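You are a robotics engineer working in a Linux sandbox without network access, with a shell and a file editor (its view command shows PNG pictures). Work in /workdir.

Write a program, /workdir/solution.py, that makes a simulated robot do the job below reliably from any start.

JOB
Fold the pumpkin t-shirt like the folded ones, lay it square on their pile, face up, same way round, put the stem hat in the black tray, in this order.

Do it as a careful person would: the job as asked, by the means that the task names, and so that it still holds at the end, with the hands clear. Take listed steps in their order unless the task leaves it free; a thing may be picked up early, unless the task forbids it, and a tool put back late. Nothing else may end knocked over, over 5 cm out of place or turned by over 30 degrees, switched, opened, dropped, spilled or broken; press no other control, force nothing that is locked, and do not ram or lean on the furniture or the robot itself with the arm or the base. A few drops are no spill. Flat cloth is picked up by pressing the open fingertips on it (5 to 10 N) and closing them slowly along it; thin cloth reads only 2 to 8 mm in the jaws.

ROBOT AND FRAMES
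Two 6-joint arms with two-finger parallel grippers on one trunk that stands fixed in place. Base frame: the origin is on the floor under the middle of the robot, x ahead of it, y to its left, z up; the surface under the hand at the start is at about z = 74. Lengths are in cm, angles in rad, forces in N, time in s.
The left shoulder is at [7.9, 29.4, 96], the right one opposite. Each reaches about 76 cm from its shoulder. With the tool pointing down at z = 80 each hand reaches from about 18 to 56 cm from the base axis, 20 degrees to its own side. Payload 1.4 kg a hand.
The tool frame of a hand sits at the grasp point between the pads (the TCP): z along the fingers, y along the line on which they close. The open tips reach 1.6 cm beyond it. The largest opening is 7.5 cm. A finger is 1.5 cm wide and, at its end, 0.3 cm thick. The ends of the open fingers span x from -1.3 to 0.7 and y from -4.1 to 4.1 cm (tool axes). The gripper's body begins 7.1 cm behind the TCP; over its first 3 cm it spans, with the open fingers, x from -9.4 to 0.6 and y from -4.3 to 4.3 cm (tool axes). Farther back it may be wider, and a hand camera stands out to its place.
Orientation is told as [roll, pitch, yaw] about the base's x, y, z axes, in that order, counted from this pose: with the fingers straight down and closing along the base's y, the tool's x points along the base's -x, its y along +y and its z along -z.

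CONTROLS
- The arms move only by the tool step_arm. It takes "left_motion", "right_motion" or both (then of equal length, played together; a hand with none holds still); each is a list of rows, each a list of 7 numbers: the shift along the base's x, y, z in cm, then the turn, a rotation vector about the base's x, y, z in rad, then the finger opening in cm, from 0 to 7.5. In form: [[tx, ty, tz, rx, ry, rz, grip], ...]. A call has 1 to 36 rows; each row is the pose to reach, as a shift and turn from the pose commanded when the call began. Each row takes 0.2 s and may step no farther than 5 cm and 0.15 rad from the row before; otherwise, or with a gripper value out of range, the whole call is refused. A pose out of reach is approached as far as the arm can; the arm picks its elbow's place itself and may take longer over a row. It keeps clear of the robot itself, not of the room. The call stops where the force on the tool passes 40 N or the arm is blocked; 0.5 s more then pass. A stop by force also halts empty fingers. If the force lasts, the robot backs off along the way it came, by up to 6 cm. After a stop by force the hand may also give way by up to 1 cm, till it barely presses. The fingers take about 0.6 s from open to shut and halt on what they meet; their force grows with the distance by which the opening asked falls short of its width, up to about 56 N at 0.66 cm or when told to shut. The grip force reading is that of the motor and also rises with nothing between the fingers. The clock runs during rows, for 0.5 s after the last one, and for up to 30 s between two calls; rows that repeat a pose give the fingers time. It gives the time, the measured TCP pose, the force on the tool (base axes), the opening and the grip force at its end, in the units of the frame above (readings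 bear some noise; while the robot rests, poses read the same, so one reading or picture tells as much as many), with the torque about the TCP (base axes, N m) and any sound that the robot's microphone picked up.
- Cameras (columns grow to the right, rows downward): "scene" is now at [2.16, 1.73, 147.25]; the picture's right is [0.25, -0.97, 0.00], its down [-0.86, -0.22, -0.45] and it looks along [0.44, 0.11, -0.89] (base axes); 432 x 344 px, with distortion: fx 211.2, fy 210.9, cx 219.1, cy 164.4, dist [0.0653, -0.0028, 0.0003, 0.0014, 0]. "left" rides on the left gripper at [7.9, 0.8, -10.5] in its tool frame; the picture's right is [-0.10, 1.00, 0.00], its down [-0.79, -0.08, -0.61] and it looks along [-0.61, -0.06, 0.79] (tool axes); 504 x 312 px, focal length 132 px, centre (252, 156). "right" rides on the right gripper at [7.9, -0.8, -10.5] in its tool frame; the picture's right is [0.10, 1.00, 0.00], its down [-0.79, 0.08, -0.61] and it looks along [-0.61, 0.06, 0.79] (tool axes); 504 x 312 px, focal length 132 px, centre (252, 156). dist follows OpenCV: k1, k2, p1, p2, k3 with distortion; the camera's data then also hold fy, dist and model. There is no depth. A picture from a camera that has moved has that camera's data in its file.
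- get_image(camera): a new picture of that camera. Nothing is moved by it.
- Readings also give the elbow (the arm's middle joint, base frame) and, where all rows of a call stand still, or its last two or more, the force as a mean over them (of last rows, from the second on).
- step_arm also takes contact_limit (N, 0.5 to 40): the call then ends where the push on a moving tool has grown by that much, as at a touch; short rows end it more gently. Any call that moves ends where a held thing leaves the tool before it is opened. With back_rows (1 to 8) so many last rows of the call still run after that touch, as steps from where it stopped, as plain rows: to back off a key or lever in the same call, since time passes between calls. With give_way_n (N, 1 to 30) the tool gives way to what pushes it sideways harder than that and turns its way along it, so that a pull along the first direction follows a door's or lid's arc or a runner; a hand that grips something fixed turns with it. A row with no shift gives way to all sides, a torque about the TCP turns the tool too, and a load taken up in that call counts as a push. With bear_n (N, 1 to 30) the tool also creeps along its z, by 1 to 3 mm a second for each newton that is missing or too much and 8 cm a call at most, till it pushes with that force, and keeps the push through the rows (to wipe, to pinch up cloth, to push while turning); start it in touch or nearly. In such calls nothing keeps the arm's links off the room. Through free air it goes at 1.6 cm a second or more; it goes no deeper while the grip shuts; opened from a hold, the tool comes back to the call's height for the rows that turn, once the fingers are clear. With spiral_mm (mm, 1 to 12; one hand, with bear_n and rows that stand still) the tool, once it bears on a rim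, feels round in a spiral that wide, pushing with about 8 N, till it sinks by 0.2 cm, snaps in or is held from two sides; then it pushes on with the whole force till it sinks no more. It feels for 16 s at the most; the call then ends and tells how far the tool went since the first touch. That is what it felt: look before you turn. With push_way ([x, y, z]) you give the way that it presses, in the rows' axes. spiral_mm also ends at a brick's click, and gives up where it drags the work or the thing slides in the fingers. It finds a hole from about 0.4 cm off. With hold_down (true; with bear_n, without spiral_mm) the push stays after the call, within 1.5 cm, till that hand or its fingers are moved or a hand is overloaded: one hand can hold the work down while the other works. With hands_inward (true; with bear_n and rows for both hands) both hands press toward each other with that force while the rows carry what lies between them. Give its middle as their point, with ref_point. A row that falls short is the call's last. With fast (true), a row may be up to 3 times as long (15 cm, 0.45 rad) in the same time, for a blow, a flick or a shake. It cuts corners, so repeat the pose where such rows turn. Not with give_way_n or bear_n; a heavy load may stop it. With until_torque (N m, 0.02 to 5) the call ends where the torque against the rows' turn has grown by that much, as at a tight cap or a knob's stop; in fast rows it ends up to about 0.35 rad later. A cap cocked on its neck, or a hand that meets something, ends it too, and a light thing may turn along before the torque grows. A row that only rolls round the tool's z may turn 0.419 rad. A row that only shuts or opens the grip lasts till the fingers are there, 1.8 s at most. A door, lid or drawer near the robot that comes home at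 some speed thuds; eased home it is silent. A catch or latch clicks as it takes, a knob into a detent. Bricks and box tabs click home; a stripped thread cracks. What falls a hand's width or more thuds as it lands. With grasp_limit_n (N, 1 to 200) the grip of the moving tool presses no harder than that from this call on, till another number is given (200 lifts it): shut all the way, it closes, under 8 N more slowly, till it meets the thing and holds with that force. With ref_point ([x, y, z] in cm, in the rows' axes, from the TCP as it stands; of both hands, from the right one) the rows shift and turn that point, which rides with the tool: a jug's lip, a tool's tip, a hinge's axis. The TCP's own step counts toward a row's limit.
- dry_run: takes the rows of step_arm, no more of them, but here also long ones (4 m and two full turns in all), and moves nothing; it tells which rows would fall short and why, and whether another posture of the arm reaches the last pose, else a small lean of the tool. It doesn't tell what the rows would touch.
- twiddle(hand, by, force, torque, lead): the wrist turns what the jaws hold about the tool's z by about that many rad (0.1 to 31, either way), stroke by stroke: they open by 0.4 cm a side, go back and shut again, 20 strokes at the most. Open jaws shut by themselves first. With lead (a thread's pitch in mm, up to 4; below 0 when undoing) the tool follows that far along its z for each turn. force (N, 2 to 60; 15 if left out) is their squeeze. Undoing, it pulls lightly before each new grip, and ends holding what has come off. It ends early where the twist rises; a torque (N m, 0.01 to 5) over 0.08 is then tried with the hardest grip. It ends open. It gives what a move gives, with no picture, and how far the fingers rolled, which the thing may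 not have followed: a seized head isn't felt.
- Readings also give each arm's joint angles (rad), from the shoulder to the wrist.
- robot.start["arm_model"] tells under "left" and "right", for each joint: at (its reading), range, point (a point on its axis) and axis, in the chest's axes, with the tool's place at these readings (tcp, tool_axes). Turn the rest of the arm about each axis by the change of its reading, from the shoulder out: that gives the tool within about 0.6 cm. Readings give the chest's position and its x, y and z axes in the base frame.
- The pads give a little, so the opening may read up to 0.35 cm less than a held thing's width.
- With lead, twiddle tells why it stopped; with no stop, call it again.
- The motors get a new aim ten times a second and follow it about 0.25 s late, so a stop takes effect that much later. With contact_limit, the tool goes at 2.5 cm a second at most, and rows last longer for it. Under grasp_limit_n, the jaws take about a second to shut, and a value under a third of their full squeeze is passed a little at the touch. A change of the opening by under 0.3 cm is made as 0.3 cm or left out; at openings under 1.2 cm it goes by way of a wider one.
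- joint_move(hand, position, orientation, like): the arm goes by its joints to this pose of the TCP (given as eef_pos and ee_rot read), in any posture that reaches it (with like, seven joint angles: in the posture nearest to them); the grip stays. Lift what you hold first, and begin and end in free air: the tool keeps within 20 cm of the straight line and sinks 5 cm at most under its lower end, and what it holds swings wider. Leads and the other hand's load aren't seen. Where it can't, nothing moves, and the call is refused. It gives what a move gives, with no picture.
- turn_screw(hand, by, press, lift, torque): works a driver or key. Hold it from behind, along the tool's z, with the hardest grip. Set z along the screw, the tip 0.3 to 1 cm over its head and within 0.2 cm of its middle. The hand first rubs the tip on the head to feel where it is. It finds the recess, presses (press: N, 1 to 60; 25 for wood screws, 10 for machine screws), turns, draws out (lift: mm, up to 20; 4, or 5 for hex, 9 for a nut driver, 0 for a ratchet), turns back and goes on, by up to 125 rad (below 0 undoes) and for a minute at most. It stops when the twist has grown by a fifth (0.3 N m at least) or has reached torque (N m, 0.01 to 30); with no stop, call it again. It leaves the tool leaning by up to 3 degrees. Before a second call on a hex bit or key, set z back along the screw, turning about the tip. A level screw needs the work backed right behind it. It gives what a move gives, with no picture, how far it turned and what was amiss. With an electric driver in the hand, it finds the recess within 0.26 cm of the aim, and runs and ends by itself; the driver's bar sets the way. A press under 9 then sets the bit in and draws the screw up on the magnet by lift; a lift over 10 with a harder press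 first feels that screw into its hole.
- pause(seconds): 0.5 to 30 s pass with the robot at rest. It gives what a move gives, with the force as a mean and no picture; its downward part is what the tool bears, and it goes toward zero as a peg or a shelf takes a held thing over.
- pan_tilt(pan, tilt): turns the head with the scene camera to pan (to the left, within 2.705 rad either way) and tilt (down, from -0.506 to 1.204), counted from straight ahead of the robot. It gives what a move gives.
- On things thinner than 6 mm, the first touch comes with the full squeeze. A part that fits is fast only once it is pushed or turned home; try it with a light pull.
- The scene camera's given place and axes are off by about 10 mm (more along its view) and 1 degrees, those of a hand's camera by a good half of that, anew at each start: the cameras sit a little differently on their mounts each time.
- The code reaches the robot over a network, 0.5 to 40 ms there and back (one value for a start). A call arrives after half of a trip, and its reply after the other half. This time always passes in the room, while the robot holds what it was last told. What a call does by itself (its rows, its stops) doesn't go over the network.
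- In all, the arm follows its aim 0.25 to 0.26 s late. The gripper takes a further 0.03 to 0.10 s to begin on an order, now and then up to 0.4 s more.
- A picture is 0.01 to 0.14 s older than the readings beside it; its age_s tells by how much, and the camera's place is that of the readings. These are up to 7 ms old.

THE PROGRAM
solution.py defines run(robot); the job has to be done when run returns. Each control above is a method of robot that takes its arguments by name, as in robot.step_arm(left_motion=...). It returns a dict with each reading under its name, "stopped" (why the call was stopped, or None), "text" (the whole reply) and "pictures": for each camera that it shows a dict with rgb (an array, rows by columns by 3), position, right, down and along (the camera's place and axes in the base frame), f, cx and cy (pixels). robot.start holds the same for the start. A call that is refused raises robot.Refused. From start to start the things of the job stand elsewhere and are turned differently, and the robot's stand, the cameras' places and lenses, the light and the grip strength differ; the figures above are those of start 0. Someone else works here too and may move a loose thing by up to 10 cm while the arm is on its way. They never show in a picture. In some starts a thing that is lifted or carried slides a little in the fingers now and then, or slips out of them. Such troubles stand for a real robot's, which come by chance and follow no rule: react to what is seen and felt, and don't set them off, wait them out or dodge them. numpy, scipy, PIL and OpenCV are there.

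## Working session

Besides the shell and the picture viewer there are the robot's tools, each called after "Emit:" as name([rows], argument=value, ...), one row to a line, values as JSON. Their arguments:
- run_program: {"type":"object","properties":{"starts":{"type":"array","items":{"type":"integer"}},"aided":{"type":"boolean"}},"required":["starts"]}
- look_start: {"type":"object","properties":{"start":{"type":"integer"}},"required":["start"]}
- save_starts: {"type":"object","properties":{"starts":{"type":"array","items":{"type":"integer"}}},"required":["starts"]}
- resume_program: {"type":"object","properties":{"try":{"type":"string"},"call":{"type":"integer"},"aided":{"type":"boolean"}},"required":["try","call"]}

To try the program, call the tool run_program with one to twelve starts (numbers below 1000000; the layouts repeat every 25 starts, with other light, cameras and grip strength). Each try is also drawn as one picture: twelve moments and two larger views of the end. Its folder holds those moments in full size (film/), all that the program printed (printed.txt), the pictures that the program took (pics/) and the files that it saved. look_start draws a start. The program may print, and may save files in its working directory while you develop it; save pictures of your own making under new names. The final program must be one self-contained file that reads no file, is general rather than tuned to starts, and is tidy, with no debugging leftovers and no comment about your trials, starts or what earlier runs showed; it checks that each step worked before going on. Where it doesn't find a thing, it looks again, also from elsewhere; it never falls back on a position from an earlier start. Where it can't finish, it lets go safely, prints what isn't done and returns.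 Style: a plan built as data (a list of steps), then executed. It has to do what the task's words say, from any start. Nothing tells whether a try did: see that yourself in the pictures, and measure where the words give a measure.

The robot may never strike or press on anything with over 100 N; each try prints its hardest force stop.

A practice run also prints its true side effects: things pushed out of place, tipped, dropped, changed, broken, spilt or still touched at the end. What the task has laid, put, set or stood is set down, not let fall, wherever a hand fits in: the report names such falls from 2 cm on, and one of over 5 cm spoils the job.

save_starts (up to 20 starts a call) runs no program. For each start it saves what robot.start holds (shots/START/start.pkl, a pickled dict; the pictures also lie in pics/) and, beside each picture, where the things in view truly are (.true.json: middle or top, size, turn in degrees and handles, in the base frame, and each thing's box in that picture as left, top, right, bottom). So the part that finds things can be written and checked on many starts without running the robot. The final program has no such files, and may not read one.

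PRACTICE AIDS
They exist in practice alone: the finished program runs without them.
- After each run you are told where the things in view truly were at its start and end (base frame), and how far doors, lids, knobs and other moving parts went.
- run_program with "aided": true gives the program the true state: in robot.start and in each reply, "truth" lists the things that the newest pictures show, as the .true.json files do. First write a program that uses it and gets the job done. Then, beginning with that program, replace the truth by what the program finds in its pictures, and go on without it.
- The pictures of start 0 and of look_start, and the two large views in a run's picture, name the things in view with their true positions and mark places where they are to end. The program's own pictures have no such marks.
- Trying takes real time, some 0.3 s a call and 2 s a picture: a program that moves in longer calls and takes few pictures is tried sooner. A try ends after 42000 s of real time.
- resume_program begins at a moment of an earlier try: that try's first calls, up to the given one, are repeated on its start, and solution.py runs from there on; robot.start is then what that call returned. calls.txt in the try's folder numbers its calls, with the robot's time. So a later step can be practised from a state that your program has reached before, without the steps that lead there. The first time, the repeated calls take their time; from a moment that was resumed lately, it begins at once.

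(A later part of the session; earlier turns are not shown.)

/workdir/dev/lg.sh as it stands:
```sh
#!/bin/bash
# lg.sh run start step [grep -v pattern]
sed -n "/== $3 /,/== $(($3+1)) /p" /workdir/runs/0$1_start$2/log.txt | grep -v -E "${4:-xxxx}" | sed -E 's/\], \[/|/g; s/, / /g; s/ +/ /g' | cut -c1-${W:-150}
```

```bash
cd /workdir/dev; sed -n 330,620p p1.py; cat debug.py; cat mk.sh
```

```text
        self.move({hand: [ASIDE[hand] if self.parked(hand) else Pose(), goal]
                   for hand, goal in goals.items()})

    def settle(self, ways, **options):
        """Move so that the hands themselves, not just their aims, get to the poses."""
        self.move({hand: [pose._replace(tip=pose.tip + self.lag(hand)) for pose in way]
                   for hand, way in ways.items()}, **options)

    def nudge(self, shifts, **options):
        """Move along ways that are given as shifts from where the hands are."""
        self.move({hand: [Pose(self.aim[hand].tip + shift) for shift in way]
                   for hand, way in shifts.items()}, **options)


# ---------------------------------------------------------------- pictures

GRID = 0.25
MAT = np.array([120, 150, 120.0])   # the colour that the mat has once a picture is white-balanced
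ORANGE = 0.065                      # the redness halfway between the mat's and the cloth's


def project(picture, points):
    """Columns and rows at which points show."""
    offset = np.asarray(points, float) - picture["position"]
    depth = offset @ picture["along"]
    x, y = (offset @ picture[axis] / np.maximum(depth, 1e-3) for axis in ("right", "down"))
    if "dist" in picture:
        k1, k2, p1, p2, k3 = picture["dist"]
        r = np.minimum(x * x + y * y, 4)
        scale = 1 + k1 * r + k2 * r**2 + k3 * r**3
        x, y = (x * scale + 2 * p1 * x * y + p2 * (r + 2 * x * x),
                y * scale + p1 * (r + 2 * y * y) + 2 * p2 * x * y)
    return (np.where(depth > 0, picture["cx"] + picture["f"] * x, -9),
            np.where(depth > 0, picture["cy"] + picture.get("fy", picture["f"]) * y, -9))


class TopView:
    """A picture redrawn as a map of the level plane at height z. What it doesn't show is black."""

    def __init__(self, picture, z, centre=(44, 4), half=(32, 52), grid=GRID):
        self.z, self.grid, self.corner = z, grid, vec(*centre[:2]) - half
        counts = np.round(2 * np.ones(2) * half / grid).astype(int) + 1
        x, y = np.meshgrid(*(low + np.arange(n) * grid for low, n in zip(self.corner, counts)))
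        self.points = np.stack([x, y, np.full_like(x, z)], -1)
        columns, rows = (np.clip(a, -9, 9999).astype("f4") for a in project(picture, self.points))
        self.rgb = cv2.remap(picture["rgb"].astype("f4"), columns, rows, cv2.INTER_LINEAR)
        self.shown = self.rgb.max(-1) > 3

    def redness(self):
        return (self.rgb[..., 0] - self.rgb[..., 1]) / (self.rgb.sum(-1) + 12)

    def orange(self):
        return self.redness() > ORANGE

    def leaf_green(self):
        red, green, blue = np.moveaxis(self.rgb / MAT, -1, 0)
        return (green > 1.35 * blue + 0.05) & (green > 1.1 * red)

    def darkness(self):
        return np.clip(1 - self.rgb.max(-1) / MAT.max(), 0, 1) * self.shown

    def patches(self, mask, least_area, trim=3):
        """The connected parts of a mask, with their holes filled and thin lines left out."""
        filled = np.zeros(mask.shape, "u1")
        cv2.drawContours(filled, self._contours(mask.astype("u1")), -1, 1, cv2.FILLED)
        filled = cv2.morphologyEx(filled, cv2.MORPH_OPEN, np.ones((trim, trim)))
        found = []
        for contour in self._contours(filled):
            if cv2.contourArea(contour) * self.grid**2 > least_area:
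                inside = cv2.drawContours(np.zeros_like(filled), [contour], -1, 1, cv2.FILLED) > 0
                outline = self.points[contour[:, 0, 1], contour[:, 0, 0]]
                core = cv2.erode(inside.astype("u1"), np.ones((7, 7))) > 0
                dark = self.rgb[..., 0] < 0.62 * np.median(self.rgb[inside][:, 0])
                found.append(Patch(self.points[inside], outline, self.points[core & dark], self.grid))
        return found

    @staticmethod
    def _contours(mask):
        return cv2.findContours(mask, cv2.RETR_EXTERNAL, cv2.CHAIN_APPROX_NONE)[0]


class Patch:
    """A region of a top view: its points, its outline and the points of the dark print on it."""

    def __init__(self, points, outline, printed, grid):
        self.points, self.outline, self.printed = points, outline, printed
        self.area, self.centre = len(points) * grid**2, points.mean(0)
        self.shows_face = len(printed) * grid**2 > 15
        self.frame = self.length = self.width = self.fill = None

    def boxed(self, deg):
        """Fit the smallest rectangle whose length runs within 40 degrees of a heading."""
        boxes = []
        for angle in deg + np.arange(-40, 40.5, 1.0):
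            low, high = np.percentile(Frame(self.centre, angle).local(self.points[::3]), [2, 98], axis=1)
            boxes.append((np.prod(high - low), angle, (low + high) / 2, (high - low) / 0.96))
        _, angle, middle, (self.length, self.width) = min(boxes, key=lambda box: box[0])
        self.frame = Frame(Frame(self.centre, angle).at(*middle), angle)
        self.fill = self.area / (self.length * self.width)
        return self


def white_balance(picture):
    """The gains that give the mat its usual colour. The mat is the least red part of the table."""
    view = TopView(picture, TABLE, (46, 10), (24, 32), 1.0)
    colours, redness = view.rgb[view.shown], view.redness()[view.shown]
    return MAT / np.median(colours[redness <= np.percentile(redness, 40)], axis=0)


def nearest(patches, point):
    return min(patches, key=lambda patch: distance(patch.centre, point), default=None)


def shirt_outline(folded=(), half_width=9.0):
    """The shirt's outline with the given sides (+1 left, -1 right) folded in."""
    folded_side = [(0, half_width), (37.9, half_width), NECK_POINT]
    left, right = ([(u, side * v) for u, v in (folded_side if side in folded else OPEN_SIDE)]
                   for side in (1, -1))
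    return np.array(left + [NAPE] + right[::-1])


def fit_outline(picture, patch, corners, guess):
    """The frame in which an outline fits a patch best, and the share of the patch's edge it meets."""
    eye = picture["position"]
    hidden = eye[0] + (PLATE_EDGE - eye[0]) * (eye[2] - TABLE) / (eye[2] - PLATE_TOP)
    points = patch.outline[patch.outline[:, 0] > hidden + 2.5][::2]
    edges = np.roll(corners, -1, 0) - corners

    def gaps(x):
        offset = np.stack(Frame(x[:2], x[2]).local(points), 1)[:, None] - corners
        share = np.clip((offset * edges).sum(-1) / (edges**2).sum(-1), 0, 1)
        return np.linalg.norm(offset - share[..., None] * edges, axis=-1).min(1)

    x = vec(*guess.origin[:2], guess.deg)
    for scale in (3.0, 1.3):
        x = least_squares(gaps, x, loss="cauchy", f_scale=scale).x
    return Frame(x[:2], x[2]), np.mean(gaps(x) < 1.5)


def cloth_patches(picture, z):
    view = TopView(picture, TABLE + z)
    return view.patches(view.orange(), 150)


def find_spread_shirt(picture):
    for patch in cloth_patches(picture, 0.3):
        if patch.area > 900:
            guesses = (Frame(patch.centre - 20.5 * direction(deg), deg) for deg in (0, -20, 20))
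            frame, share = max((fit_outline(picture, patch, shirt_outline(), guess) for guess in guesses),
                               key=lambda fit: fit[1])
            if share > 0.75:
                return frame, patch
    return None


def find_pile(picture, near):
    """The folded shirts: a filled rectangle of cloth with the dark face printed on it."""
    boxes = [patch.boxed(0) for patch in cloth_patches(picture, PILE_HEIGHT) if patch.area < 500]
    return nearest([box for box in boxes if 15 < box.width < 23 and 15 < box.length < 25
                    and box.fill > 0.88 and box.shows_face], near)


def find_tray(picture, near=(48, 0), within=(20, 44)):
    """The tray shows as a square black rim with brighter ground all round it."""
    reach = TRAY_SIZE / 2 + 2
    view = TopView(picture, TABLE + TRAY_HEIGHT - 0.3, near, np.add(within, reach))
    darkness, half = view.darkness(), int(reach / GRID)
    inner = np.s_[half:-half, half:-half]
    spots = np.stack(np.meshgrid(*[np.arange(-half - 10, half + 11) * GRID] * 2), -1)
    found = []
    for deg in range(-45, 45, 5):
        out = np.abs(Frame(vec(0, 0), deg).local(spots)).max(0) - TRAY_SIZE / 2
        rim, ground = (-0.9 < out) & (out < 0), (0.8 < out) & (out < 1.8)
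        contrast = cv2.filter2D(darkness, -1, rim / rim.sum() - ground / ground.sum())[inner]
        found.append((contrast.max(), Frame(view.points[inner].reshape(-1, 3)[contrast.argmax()], deg)))
    contrast, frame = max(found, key=lambda candidate: candidate[0])
    return frame if contrast > 0.4 else None


def find_hat(picture, near, within=None):
    """The middle of the hat's leaves, on the table."""
    area = {"centre": near, "half": within, "grid": 0.1} if within else {"grid": 0.2}
    view = TopView(picture, TABLE + HAT_BRIM, **area)
    hats = []
    for patch in view.patches(view.leaf_green(), 4):
        middle, radius = cv2.minEnclosingCircle(patch.outline[:, :2].astype("f4"))
        if 1.5 < radius < 4:
            hats.append(at_height(middle, TABLE))
    return min(hats, key=lambda hat: distance(hat, near), default=None)


def match(picture, outline, around, levels, size=4.0, search=3.5):
    """The shift that fits a prism of cloth best to a picture, judged near one point, and how well."""
    grid = 0.1
    view = TopView(picture, np.mean(levels), around, size, grid)
    weight = (np.clip((view.redness() - ORANGE) / 0.1, -1, 1) * (view.rgb.max(-1) > 25)).astype("f4")
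    margin = int(round(search / grid))
    shape = np.zeros(np.add(weight.shape, 2 * margin), "u1")
    eye = picture["position"]
    for z in np.linspace(*levels, 4):
        seen = eye[:2] + (outline[:, :2] - eye[:2]) * (eye[2] - view.z) / (eye[2] - z)
        cv2.fillPoly(shape, [np.round(((seen - view.corner) / grid + margin) * 16).astype("i4")],
                     255, cv2.LINE_8, 4)
    score = cv2.matchTemplate(shape.astype("f4") / 127.5 - 1, weight, cv2.TM_CCORR)
    score /= np.abs(weight).sum() + 1
    shift_y, shift_x = (margin - np.indices(score.shape)) * grid
    best = np.argmax(score - 0.025 * (shift_x**2 + shift_y**2) / search**2)
    return vec(shift_x.flat[best], shift_y.flat[best], 0), score.flat[best]


def mount_error(picture, pose):
    """How far a hand camera sits from its given place (tool axes), judged by its own finger tips."""
    tips = pose.finger_tips()
    seen = []
    for column, row in np.stack(project(picture, tips), 1).astype(int):
        window = picture["rgb"][row - 18:row + 20, column - 17:column + 18].max(2).astype("f4")
        window = cv2.resize(window, None, fx=4, fy=4, interpolation=cv2.INTER_CUBIC)
        dark, bright = np.percentile(window[-16:], 8), np.percentile(window[:24], 20)
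        labels = cv2.connectedComponents((window < (dark + bright) / 2).astype("u1"))[1]
        if bright < 1.7 * dark or not labels[-1].any():
            return None
        rows, columns = np.nonzero(labels == np.bincount(labels[-1][labels[-1] > 0]).argmax())
        if rows.min() < 8:
            return None
        seen.append([column - 17.5 + (columns[rows < rows.min() + 6].mean() + 0.5) / 4,
                     row - 18.5 + (rows.min() + 2.5) / 4])

    def misses(error):
        moved = {**picture, "position": picture["position"] + pose.axes @ error}
        return (np.stack(project(moved, tips), 1) - seen).ravel()

    fit = least_squares(misses, np.zeros(3))
    return fit.x if np.abs(fit.fun).max() < 4 else None


class Eyes:
    def __init__(self, robot, arms):
        self.robot, self.arms = robot, arms
        self.head = None
        self.mount = {hand: np.zeros(3) for hand in SIDES}
        self.gains = {}

    def picture(self, camera):
        picture = self.robot.get_image(camera=camera)["pictures"][camera]
        if camera not in self.gains:
            self.gains[camera] = white_balance(picture)
        return {**picture, "rgb": (picture["rgb"] * self.gains[camera]).astype("f4")}

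    def find(self, name, finder):
        """Look for a thing with the hands out of the way, from other head poses too if need be."""
        self.arms.park()
        for view in HEAD_VIEWS:
            if view != self.head:
                self.robot.pan_tilt(pan=view[0], tilt=view[1])
                self.head = view
            found = finder(self.picture("scene"))
            if found is not None:
                return found
        raise Trouble(f"the {name} is not to be seen")

    def from_hand(self, hand):
        """A hand camera's picture, with its mount corrected and the fingers blacked out."""
        picture, pose = self.picture(hand), self.arms.pose(hand)
        picture["position"] = picture["position"] + pose.axes @ self.mount[hand]
        finger = np.array([(x, y, 0.15) for x in (-1.4, 0.8) for y in (-0.25, 0.6)]
                          + [(x, y, -7) for x in (-2.5, 2.5) for y in (-0.3, 4.5)])
        for side in (-1, 1):
            corners = pose.tip + ((finger + vec(0, pose.grip / 2, 0)) * vec(1, side, 1)) @ pose.axes.T
            hull = cv2.convexHull(np.stack(project(picture, corners), 1).astype("i4"))
            cv2.fillConvexPoly(picture["rgb"], hull, (0, 0, 0))
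        return picture


# ================= development only =================
import os, re, pickle, glob
_m = re.search(r'(\d+)_start(\d+)', os.getcwd())
RUN, START = (int(_m[1]), int(_m[2])) if _m else (0, int(os.environ.get('START', 0)))
_LOG = open('log.txt', 'w')
np.set_printoptions(precision=2, suppress=True, linewidth=200)
def log(*a): print(*a, file=_LOG, flush=True)
class D: step = 0; calls = 0; count = {}; resume = None; stop = 99; tag = ''; truth = []
def _caller():
    import sys
    f = sys._getframe(2); names = []
    while f:
        if f.f_code.co_name not in ('move', 'play', 'bear', 'call', 'settle', 'nudge', '<dictcomp>', '<listcomp>', '<genexpr>', 'picture', 'from_hand'): names.append(f.f_code.co_name)
        f = f.f_back
    return names[0]
class Proxy:
    def __init__(s, robot): s._r = robot; s.start = robot.start; s.Refused = robot.Refused; s.last = robot.start
    def __getattr__(s, name):
        def call(**kw):
            D.calls += 1
            r = getattr(s._r, name)(**kw)
            if name == 'step_arm':
                s.last = r; out = f"{D.calls} [{r['time_s']:.0f}] {_caller()}"
                for h in SIDES:
                    if h + '_motion' in kw:
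                        R = Rotation.from_euler('xyz', r[h + '_ee_rot']).as_matrix() @ POINTING_DOWN
                        out += f" {h[0]}{np.round(r[h + '_eef_pos'] + R @ TIP, 1)}{np.degrees(r[h + '_ee_rot']).round().astype(int)} F{np.round(r[h + '_force']).astype(int)} o{r[h + '_opening']}/{r[h + '_finger_force']:.0f}"
                log(re.sub(r'\[ +', '[', re.sub(' +', ' ', out)), ('STOP ' + str(r['stopped'])[:100]) if r['stopped'] else '')
                for line in r['text'].split('\n'):
                    if not re.match(r'(time_s|left_|right_|chest|head|stopped|stops so|(left|right) joints allow)', line): log('  !!', line[:160])
            if name == 'get_image':
                cam = kw['camera']; key = f"{D.step}{cam[0]}"; D.count[key] = D.count.get(key, -1) + 1
                data = (r['pictures'][cam], {k: v for k, v in r.items() if k != 'pictures'}, {k: v for k, v in s.last.items() if k != 'pictures'})
                for n in [f"{key}{D.count[key]}"] + [f"S{D.step}"] * (cam == 'scene'): pickle.dump(data, open(f'p_{n}.pkl', 'wb'))
                D.truth = r.get('truth') or []
                T = [t for t in D.truth if t['name'] == ('stem hat' if D.step == len(PLAN) - 1 else 'pumpkin t-shirt')]
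                log(f"{D.calls} pic {key}{D.count[key]}", *(([T[0]['own_corners'], T[0]['neck'], T[0]['top_z']] if 'neck' in T[0] else [T[0]['centre'], T[0]['tilt']]) if T else []))
            return r
        return call
def _logged(name, show):
    f = globals()[name]
    def g(*a, **k):
        r = f(*a, **k); log('  >', name, show(r, a)); return r
    globals()[name] = g
_logged('match', lambda r, a: f"{r[0][:2]} q{r[1]:.2f} at {(a[2] + r[0])[:2]}")
_logged('mount_error', lambda r, a: r); _logged('find_hat', lambda r, a: r); _logged('take_edge', lambda r, a: np.array([r.gap, *r.aside.values()])); _logged('find_tray', lambda r, a: r and r.origin[:2])
def _plain(v):
    if isinstance(v, (Frame, Patch)): return ('@', type(v).__name__, _plain(vars(v)))
    if isinstance(v, Pose): return ('@', 'Pose', v._asdict())
    return {k: _plain(x) for k, x in v.items()} if isinstance(v, dict) else v
def _rich(v):
    if isinstance(v, tuple) and v and isinstance(v[0], str) and v[0] == '@':
        if v[1] == 'Pose': return Pose(**v[2])
        o = object.__new__(globals()[v[1]]); vars(o).update(_rich(v[2])); return o
    return {k: _rich(x) for k, x in v.items()} if isinstance(v, dict) else v
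def peek(job, *cams):
    for c in cams: job.eyes.picture(c)
_carry_out = carry_out
def carry_out(job, step):
    D.step = PLAN.index(step)
    if D.step > D.stop: return True
    if D.resume:
        if D.step < D.resume[1]: return True
        st = _rich(pickle.load(open(f'/workdir/runs/{D.resume[0]:03d}_start{START}/state{D.step}.pkl', 'rb'))); D.resume = None
        job.arms.aim = st.pop('aim'); job.eyes.mount = st.pop('mount'); job.eyes.gains = st.pop('gains'); job.eyes.head = st.pop('head'); D.calls = st.pop('calls'); vars(job).update(st)
    st = {k: v for k, v in vars(job).items() if k not in ('arms', 'eyes')}
    pickle.dump(_plain(dict(st, aim=job.arms.aim, mount=job.eyes.mount, gains=job.eyes.gains, head=job.eyes.head, calls=D.calls)), open(f'state{D.step}.pkl', 'wb'))
    log(f"== {D.step} {step.name} (call {D.calls}) bias {job.bias[:2]}")
    ok = _carry_out(job, step)
    if D.step == 9: log('  > on pile:', ok); ok = True
    c = job.cloth
    if c is not None: log('  > after:', ok, 'shirt', job.shirt.origin[:2], round(job.shirt.deg, 1), *(('box', c.frame.origin[:2], c.frame.deg, np.array([c.length, c.width, c.fill])) if c.frame else ('out', np.array(job.outermost(1)), np.array(job.outermost(-1)))))
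    return ok
_print = print
def print(*a, **k):
    if 'file' not in k: log('  PRINT', *a)
    _print(*a, **k)
_run = run
def run(robot):
    _run(Proxy(robot))
    if D.stop < 99: robot.pan_tilt(pan=2.6, tilt=-.4)
_release = release
def release(arms, hands, onward):
    for h in list(hands)[:1]: arms.robot.get_image(camera=h)
    _release(arms, hands, onward)
    for h in list(hands)[:1]: arms.robot.get_image(camera=h)
_check_hold = check_hold
def check_hold(arms, hands):
    for h in hands if len(hands) > 1 else (): arms.robot.get_image(camera=h)
    _check_hold(arms, hands)
_widen_grip = widen_grip
def widen_grip(arms, inward, opening):
    log('  > widen', opening)
    for h in SIDES: arms.robot.get_image(camera=h)
    _widen_grip(arms, inward, opening)
#!/bin/bash
cd /workdir/dev
if [ "$1" = final ]; then cat p1.py p2.py > ../solution.py; else cat p1.py p2.py debug.py var.py > ../solution.py; fi
python3 -c "import ast;ast.parse(open('/workdir/solution.py').read())"; wc -l ../solution.py
```

```bash
cd /workdir/dev; K=5 python3 sv.py 12 24/S3,S6,S7/100-111; cp ../v/o.png ../v/o1.png; K=5 python3 fin.py 12 24/100-111; cat z.py last.py | head -60
```

```text
# z.py cols run/start/name,name .. : close-ups round the finger tips
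from view import *
import re
ims=[]; K=float(os.environ.get('K',3))
for spec in sys.argv[2:]:
    run,starts,names=spec.split('/')
    for s in starts.split(','):
      for n in names.split(','):
        try:
            if '-' in n:
                key,i=n.split('-'); L=open(glob.glob(f'/workdir/runs/{int(run):03d}_start{s}/log.txt')[0]).read(); n=re.findall(rf'pic ({key}\d+)',L)[-int(i)]
            im=load(f'{run}_{s}',n)[0]['rgb'][112:192,202:302,::-1]
        except Exception: continue
        im=cv2.resize(im,None,fx=K,fy=K,interpolation=cv2.INTER_CUBIC); im=(255*(im/255.)**.75).astype('u1')
        cv2.putText(im,f'{s}/{n}',(4,14),0,.5,(0,255,255),1); ims.append(im)
cv2.imwrite('/workdir/v/o.png',tile(ims,int(sys.argv[1])))
# last.py cols run starts step cam idx[,idx] [z]: hand pictures by index (negative from the end)
from view import *
import re
ims=[]; run,starts,key,idx=sys.argv[2:6]
for s in starts.split(','):
    L=open(glob.glob(f'/workdir/runs/{int(run):03d}_start{s}/log.txt')[0]).read(); N=re.findall(rf'pic ({key}\d+)',L)
    for i in idx.split(','):
        try: n=N[int(i)]
        except IndexError: continue
        im=load(f'{run}_{s}',n)[0]['rgb'][60:216,146:358,::-1]; im=cv2.convertScaleAbs(cv2.resize(im,None,fx=1.8,fy=1.8,interpolation=cv2.INTER_CUBIC),alpha=1.25)
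        cv2.putText(im,f'{s}/{n}',(4,14),0,.5,(0,255,255),1); ims.append(im)
cv2.imwrite('/workdir/v/o.png',tile(ims,int(sys.argv[1])))
```

View /workdir/v/o1.png

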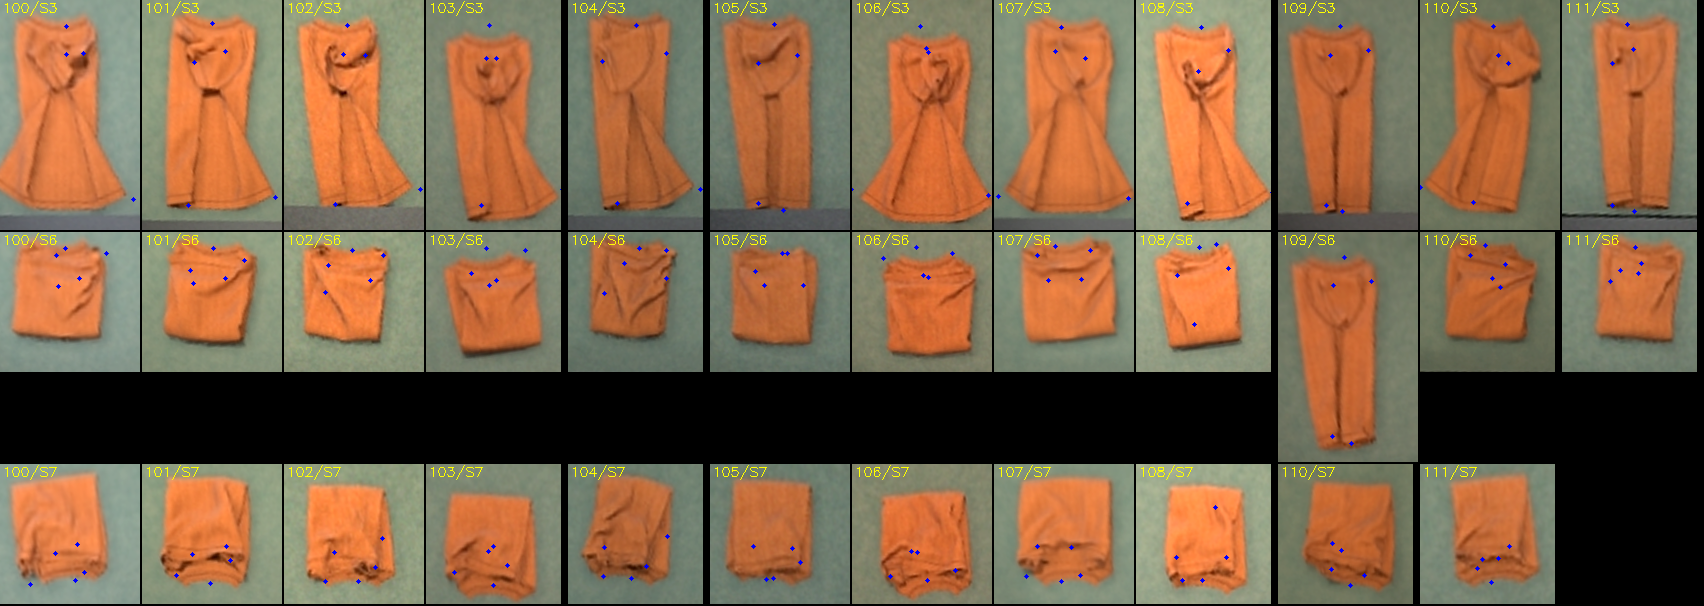

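View /workdir/v/o.png

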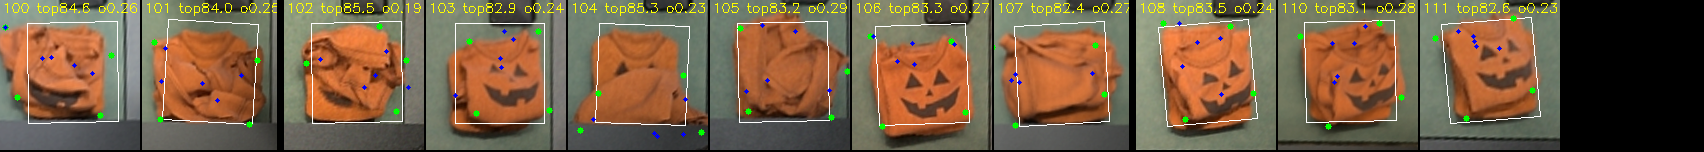

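```bash
cd /workdir/dev; for s in 101 105; do echo "#### $s"; W=190 ./lg.sh 24 $s 9 "rise|park|match" | head -42; done
```

```text
#### 101
== 9 lay the shirt on the pile (call 123) bias [-1.4 -0.2]
125 pic 9s0 [[32.8 29.1 75.4|35.8 18.4 76.6|37.0 26.0 75.1|38.6 19.1 75.3]] [31.1 22.3 74.2] 78.5
126 [164] come l[31.2 29.5 82.4][5 -32 -92] F[0 0 1] o5.54/0 r[30.9 18.4 83.2][-5 -33 92] F[-2 -2 1] o5.52/0 
127 pic 9l0 [[32.8 29.1 75.4|35.8 18.4 76.6|37.0 26.0 75.1|38.6 19.1 75.3]] [31.1 22.3 74.2] 78.5
128 pic 9r0 [[32.8 29.1 75.4|35.8 18.4 76.6|37.0 26.0 75.1|38.6 19.1 75.3]] [31.1 22.3 74.2] 78.5
129 [165] land_on_edges l[31.2 29. 77.5][6 -32 -93] F[0 -1 0] o5.54/0 r[31.2 18.5 78.7][-5 -34 93] F[0 0 0] o5.52/0 
130 pic 9l1 [[32.8 29.1 75.4|35.8 18.4 76.6|37.0 26.0 75.1|38.6 19.1 75.3]] [31.1 22.3 74.2] 78.5
131 pic 9r1 [[32.8 29.1 75.4|35.8 18.4 76.6|37.0 26.0 75.1|38.6 19.1 75.3]] [31.1 22.3 74.2] 78.5
132 [166] land_on_edges l[31.2 28.7 75.6][5 -32 -93] F[0 0 0] o3.94/0 r[32.1 18.2 76.3][-5 -34 92] F[0 1 1] o3.92/0 
133 [168] press l[31.3 28.6 74.3][6 -33 -93] F[-1 0 6] o3.94/0 r[32.1 18.2 74.4][-5 -33 92] F[-2 -4 4] o3.92/0 
134 pic 9l2 [[32.9 29.0 74.2|35.8 18.3 76.6|37.0 25.9 75.1|38.6 19.1 75.3]] [31.2 22.3 74.2] 78.4
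135 pic 9r2 [[32.9 29.0 74.2|35.8 18.3 76.6|37.0 25.9 75.1|38.6 19.1 75.3]] [31.2 22.3 74.2] 78.4
136 [170] pinch_up l[33.1 28.3 74.5][5 -34 -93] F[-2 1 5] o0.11/20 r[34.2 19.2 74.4][-6 -36 93] F[-2 -2 4] o0.2/53 
137 [171] lift l[32.8 28.4 75.9][3 -34 -92] F[0 0 -1] o0.11/20 r[33.7 17.9 74.9][-3 -32 92] F[0 1 -1] o0.2/54 
 > take_edge [12.14 5.78 -5.79]
 > widen 4.02479166666667
138 pic 9l3 [[32.6 28.9 75.5|35.9 17.9 76.8|36.7 25.8 75.1|38.4 19.0 75.2]] [32.2 21.4 74.3] 78.4
139 pic 9r3 [[32.6 28.9 75.5|35.9 17.9 76.8|36.7 25.8 75.1|38.4 19.0 75.2]] [32.2 21.4 74.3] 78.4
140 [173] reach_over l[33.8 28.7 76. ][34 -28 -107] F[0 -1 0] o0.11/20 r[35. 18.1 75.9][-33 -28 107] F[1 2 0] o0.2/53 
141 [174] reach_over l[35.3 28.7 77. ][34 -28 -108] F[0 0 -1] o4.07/0 r[36.5 17.9 76.7][-34 -27 107] F[-1 0 0] o4.05/0 
142 [176] reach_over l[35.9 28.8 76.5][15 -32 -98] F[-1 0 1] o4.07/0 r[36.9 18.3 77.3][-15 -32 98] F[-2 -2 -1] o4.05/0 
143 [178] press l[36.1 28.8 75. ][15 -32 -98] F[-2 2 7] o4.07/0 r[37.2 18.7 75.4][-16 -33 98] F[-1 0 0] o4.05/0 
144 [180] press r[37.6 19.3 75. ][-17 -34 99] F[-1 -2 4] o4.05/0 
145 [182] widen_grip l[37. 28.3 75. ][29 -31 -106] F[-1 1 7] o0.37/14 r[38.2 20.4 74.5][-30 -34 106] F[0 0 5] o0.46/8 
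146 [184] lift l[36.8 28.9 76.5][25 -32 -104] F[1 0 -1] o0.37/14 r[38.3 18.7 75.3][-25 -30 103] F[0 2 -1] o0.42/6 
147 pic 9l4 [[36.5 29.9 76.3|39.5 18.1 77.5|37.6 25.2 75.0|40.0 18.8 74.9]] [35.0 20.3 74.3] 79.2
148 pic 9r4 [[36.5 29.9 76.3|39.5 18.1 77.5|37.6 25.2 75.0|40.0 18.8 74.9]] [35.0 20.3 74.3] 79.2
149 [185] carry l[38.9 28.8 85. ][0 -34 -90] F[0 1 -1] o0.35/13 r[40. 16.5 86.2][1 -35 89] F[-2 -2 -1] o0.42/5 
150 pic 9l5 [[38.6 30.0 85.0|43.8 19.4 83.6|36.0 20.8 82.6|41.0 18.0 82.9]] [36.7 17.1 83.8] 88.0
151 pic 9r5 [[38.6 30.0 85.0|43.7 19.4 83.6|36.1 20.8 82.6|41.0 18.0 82.9]] [36.7 17.1 83.8] 88.0
152 [188] carry l[42.5 28.4 98.4][11 -32 -96] F[0 0 0] o0.35/13 r[43.7 15.7 98.7][-16 -42 100] F[0 -1 -3] o0.42/6 
153 [192] carry l[18.6 -4.7 98.8][11 -32 -94] F[0 0 -1] o0.35/13 r[18.6 -16.5 99.7][-12 -33 99] F[0 0 0] o0.42/6 
154 pic 9l6 [[18.6 -1.9 97.4|26.0 -0.6 81.0|15.8 -10.0 94.6|21.4 -10.9 89.4]] [16.0 -16.4 97.6] 101.3
155 pic 9r6 [[18.6 -1.9 97.4|25.8 -0.6 80.9|15.8 -10.0 94.6|21.4 -10.9 89.4]] [16.0 -16.4 97.6] 101.3
156 [195] carry l[27.8 -4.7 85. ][-6 -33 -85] F[0 0 0] o0.35/13 r[27.4 -17.2 84. ][6 -32 89] F[-3 0 1] o0.42/6 
157 [197] carry l[31.3 -4.6 81.2][-9 -32 -83] F[-1 0 1] o0.35/14 r[30.9 -16.7 80.9][10 -32 86] F[-1 0 0] o0.42/6 
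158 pic 9l7 [[30.8 -1.9 80.7|26.8 -1.7 76.0|26.3 -10.1 83.0|23.2 -13.1 80.2]] [28.3 -17.5 82.2] 84.4
159 [198] release l[33.6 -2.1 85.4][-10 -32 -82] F[0 -1 -1] o2.46/0 r[33.5 -18.8 85.7][11 -32 86] F[-2 1 -1] o2.51/0 
160 pic 9l8 [[33.2 -2.6 79.7|26.8 -1.9 75.9|26.4 -10.0 82.9|23.0 -13.1 80.3]] [27.9 -17.8 82.3] 84.0
161 [199] let_fall l[30.8 3.5 88.8][-10 -32 -83] F[2 -1 1] o2.46/0 r[31.3 -24.6 89.2][10 -33 86] F[0 0 0] o2.51/0 
163 pic 9s1 [[33.2 -2.6 79.7|26.8 -1.9 75.9|26.4 -10.0 82.9|23.0 -13.1 80.3]] [27.9 -17.8 82.3] 84.0
164 [210] come l[31.4 29.3 82.5][6 -32 -93] F[0 0 1] o5.46/0 r[30.9 18.7 83.4][-5 -33 92] F[-2 -2 0] o5.5/0 
#### 105
== 9 lay the shirt on the pile (call 103) bias [-0.8 -2.7]
105 pic 9s0 [[33.0 17.6 74.4|36.2 11.0 75.6|39.6 20.4 75.0|39.1 12.6 74.9]] [33.1 16.4 74.2] 77.6
106 [137] come l[33.5 20.9 82.3][5 -32 -94] F[0 1 0] o5.5/0 r[32.8 9.9 82.7][-4 -33 90] F[-2 -2 0] o5.5/0 
107 pic 9l0 [[33.0 17.6 74.4|36.2 11.0 75.6|39.6 20.4 75.0|39.1 12.6 74.9]] [33.1 16.4 74.2] 77.6
108 pic 9r0 [[33.0 17.6 74.4|36.2 11.0 75.6|39.6 20.4 75.0|39.1 12.6 74.9]] [33.1 16.4 74.2] 77.6
109 [138] land_on_edges l[33.8 20.9 77.7][5 -32 -94] F[0 0 0] o5.5/0 r[33. 10.3 78.3][-5 -33 90] F[1 0 0] o5.5/0 
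110 pic 9l1 [[33.0 17.6 74.4|36.2 11.0 75.6|39.6 20.4 75.0|39.1 12.6 74.9]] [33.1 16.4 74.2] 77.6
111 pic 9r1 [[33.0 17.6 74.4|36.2 11.0 75.6|39.6 20.4 75.0|39.1 12.6 74.9]] [33.1 16.4 74.2] 77.6
112 [139] land_on_edges l[33.7 20.8 75.6][5 -33 -94] F[0 1 0] o3.9/0 r[32.7 10.3 76.1][-5 -34 91] F[0 -1 1] o3.9/0 
113 [142] press l[33.9 20.7 74.8][6 -33 -95] F[-1 2 6] o3.89/0 r[33. 10.6 74.6][-6 -34 91] F[-1 -2 6] o3.9/0 
114 pic 9l2 [[33.1 17.7 74.4|36.3 11.2 75.3|39.6 20.3 75.0|39.2 12.7 74.9]] [33.2 16.5 74.2] 77.6
115 pic 9r2 [[33.1 17.7 74.4|36.3 11.2 75.3|39.6 20.3 75.0|39.2 12.7 74.9]] [33.2 16.5 74.2] 77.6
116 [144] pinch_up l[35.6 20.4 74.8][5 -34 -95] F[-3 0 5] o0.33/58 r[34.8 11.5 74.7][-6 -36 92] F[-3 -1 5] o0.21/26 
117 [145] lift l[35.4 21.1 76.3][3 -33 -94] F[0 0 0] o0.33/58 r[34.5 10.6 75.4][-3 -33 90] F[0 0 -1] o0.2/26 
 > take_edge [11.89 5.48 -5.39]
 > widen 3.4
118 pic 9l3 [[33.5 19.2 76.4|35.8 11.7 75.5|39.5 20.5 75.0|38.9 12.7 74.9]] [33.3 16.2 74.5] 78.1
119 pic 9r3 [[33.5 19.2 76.4|35.8 11.7 75.5|39.5 20.5 75.0|38.9 12.7 74.9]] [33.3 16.2 74.5] 78.1
120 [147] reach_over l[36.3 21.1 76.5][33 -29 -109] F[0 0 -1] o0.32/58 r[35.5 10.5 75.9][-33 -28 105] F[0 1 1] o0.2/25 
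121 [148] reach_over l[37.6 21.1 77.3][34 -29 -110] F[1 0 -1] o3.42/0 r[36.8 10.3 76.5][-34 -28 105] F[0 0 0] o3.4/0 
122 [149] reach_over l[38.1 21.2 76.9][14 -32 -99] F[-2 0 0] o3.42/0 r[37.3 10.6 76.8][-15 -32 96] F[-2 -3 0] o3.4/0 
123 [151] press l[38.5 21. 75.2][15 -32 -100] F[-1 0 4] o3.42/0 r[37.5 10.9 75.1][-15 -33 96] F[-1 -1 2] o3.4/0 
124 [154] press r[38. 11.5 75. ][-17 -34 97] F[-1 -2 6] o3.4/0 
125 [156] widen_grip l[39.2 20.5 75.1][29 -32 -108] F[-1 1 6] o0.73/16 r[38.8 12.3 74.8][-30 -34 104] F[0 -1 6] o0.68/18 
126 [157] lift l[39. 21.3 76.5][25 -32 -105] F[1 -1 0] o0.72/16 r[38.8 11.1 75.4][-26 -31 102] F[1 1 -1] o0.68/17 
127 pic 9l4 [[36.3 19.7 76.7|38.1 12.1 76.6|40.8 20.4 75.0|40.0 12.8 74.9]] [34.6 16.3 74.2] 78.4
128 pic 9r4 [[36.3 19.7 76.7|38.1 12.1 76.6|40.8 20.4 75.0|40.0 12.8 74.9]] [34.6 16.3 74.2] 78.4
129 [159] carry l[41.8 20.3 85.2][-1 -34 -92] F[-1 -1 0] o0.7/15 r[40.1 9. 85.6][0 -33 88] F[0 2 0] o0.65/16 
130 pic 9l5 [[39.5 18.7 86.3|39.9 10.4 86.8|36.8 14.7 78.0|40.9 11.3 83.4]] [33.6 9.9 78.8] 88.1
131 pic 9r5 [[39.5 18.7 86.3|39.9 10.4 86.8|36.8 14.7 78.0|40.9 11.3 83.4]] [33.6 9.9 78.8] 88.1
132 [161] carry l[45.2 20. 98.9][11 -33 -98] F[1 -2 1] o0.69/14 r[43.7 8.8 99.3][-11 -37 95] F[-1 0 -2] o0.65/16 
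133 [165] carry l[18.6 -10.2 98.9][12 -34 -94] F[0 -2 2] o0.69/14 r[18.8 -21. 99.3][-12 -33 100] F[1 1 0] o0.65/16 
134 pic 9l6 [[16.4 -11.4 99.0|18.4 -19.6 100.7|14.4 -18.0 91.9|23.8 -7.2 78.2]] [14.9 -21.2 90.7] 102.1
135 pic 9r6 [[16.4 -11.4 99.0|18.4 -19.6 100.7|14.4 -18.1 91.8|23.8 -7.2 78.2]] [14.9 -21.2 90.7] 102.1
136 [168] carry l[28.2 -9.3 84.9][-6 -34 -85] F[-2 0 0] o0.69/14 r[27.6 -20.4 84.1][6 -34 90] F[-2 1 0] o0.65/16 
137 [169] carry l[31.3 -9.2 81.4][-9 -34 -83] F[-2 0 0] o0.69/13 r[31. -20.3 80.8][10 -33 88] F[-1 1 1] o0.65/15 
138 pic 9l7 [[29.4 -10.5 82.4|31.2 -18.9 82.1|26.1 -11.5 80.9|23.8 -7.3 78.2]] [24.3 -23.8 82.9] 84.0
139 [171] release l[33.5 -6.3 85.3][-10 -32 -81] F[0 -1 -1] o2.52/0 r[33.6 -22.5 85.5][11 -33 87] F[0 1 -1] o2.48/0 
140 pic 9l8 [[37.0 -10.5 80.3|35.7 -17.0 79.1|26.0 -11.4 80.5|23.8 -7.3 78.2]] [24.0 -23.9 82.7] 83.2
141 [172] let_fall l[30.6 -0.8 88.9][-9 -32 -82] F[2 -2 0] o2.52/0 r[31.2 -28.6 88.6][11 -33 87] F[-1 0 -1] o2.48/0 
143 pic 9s1 [[37.0 -10.5 80.3|35.7 -17.0 79.1|26.0 -11.4 80.5|23.8 -7.3 78.2]] [24.0 -23.9 82.7] 83.2
144 [183] come l[33.4 20.8 82.5][5 -33 -94] F[-1 1 1] o5.52/0 r[32.8 9.8 82.9][-4 -33 90] F[-1 -1 0] o5.47/0 
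```

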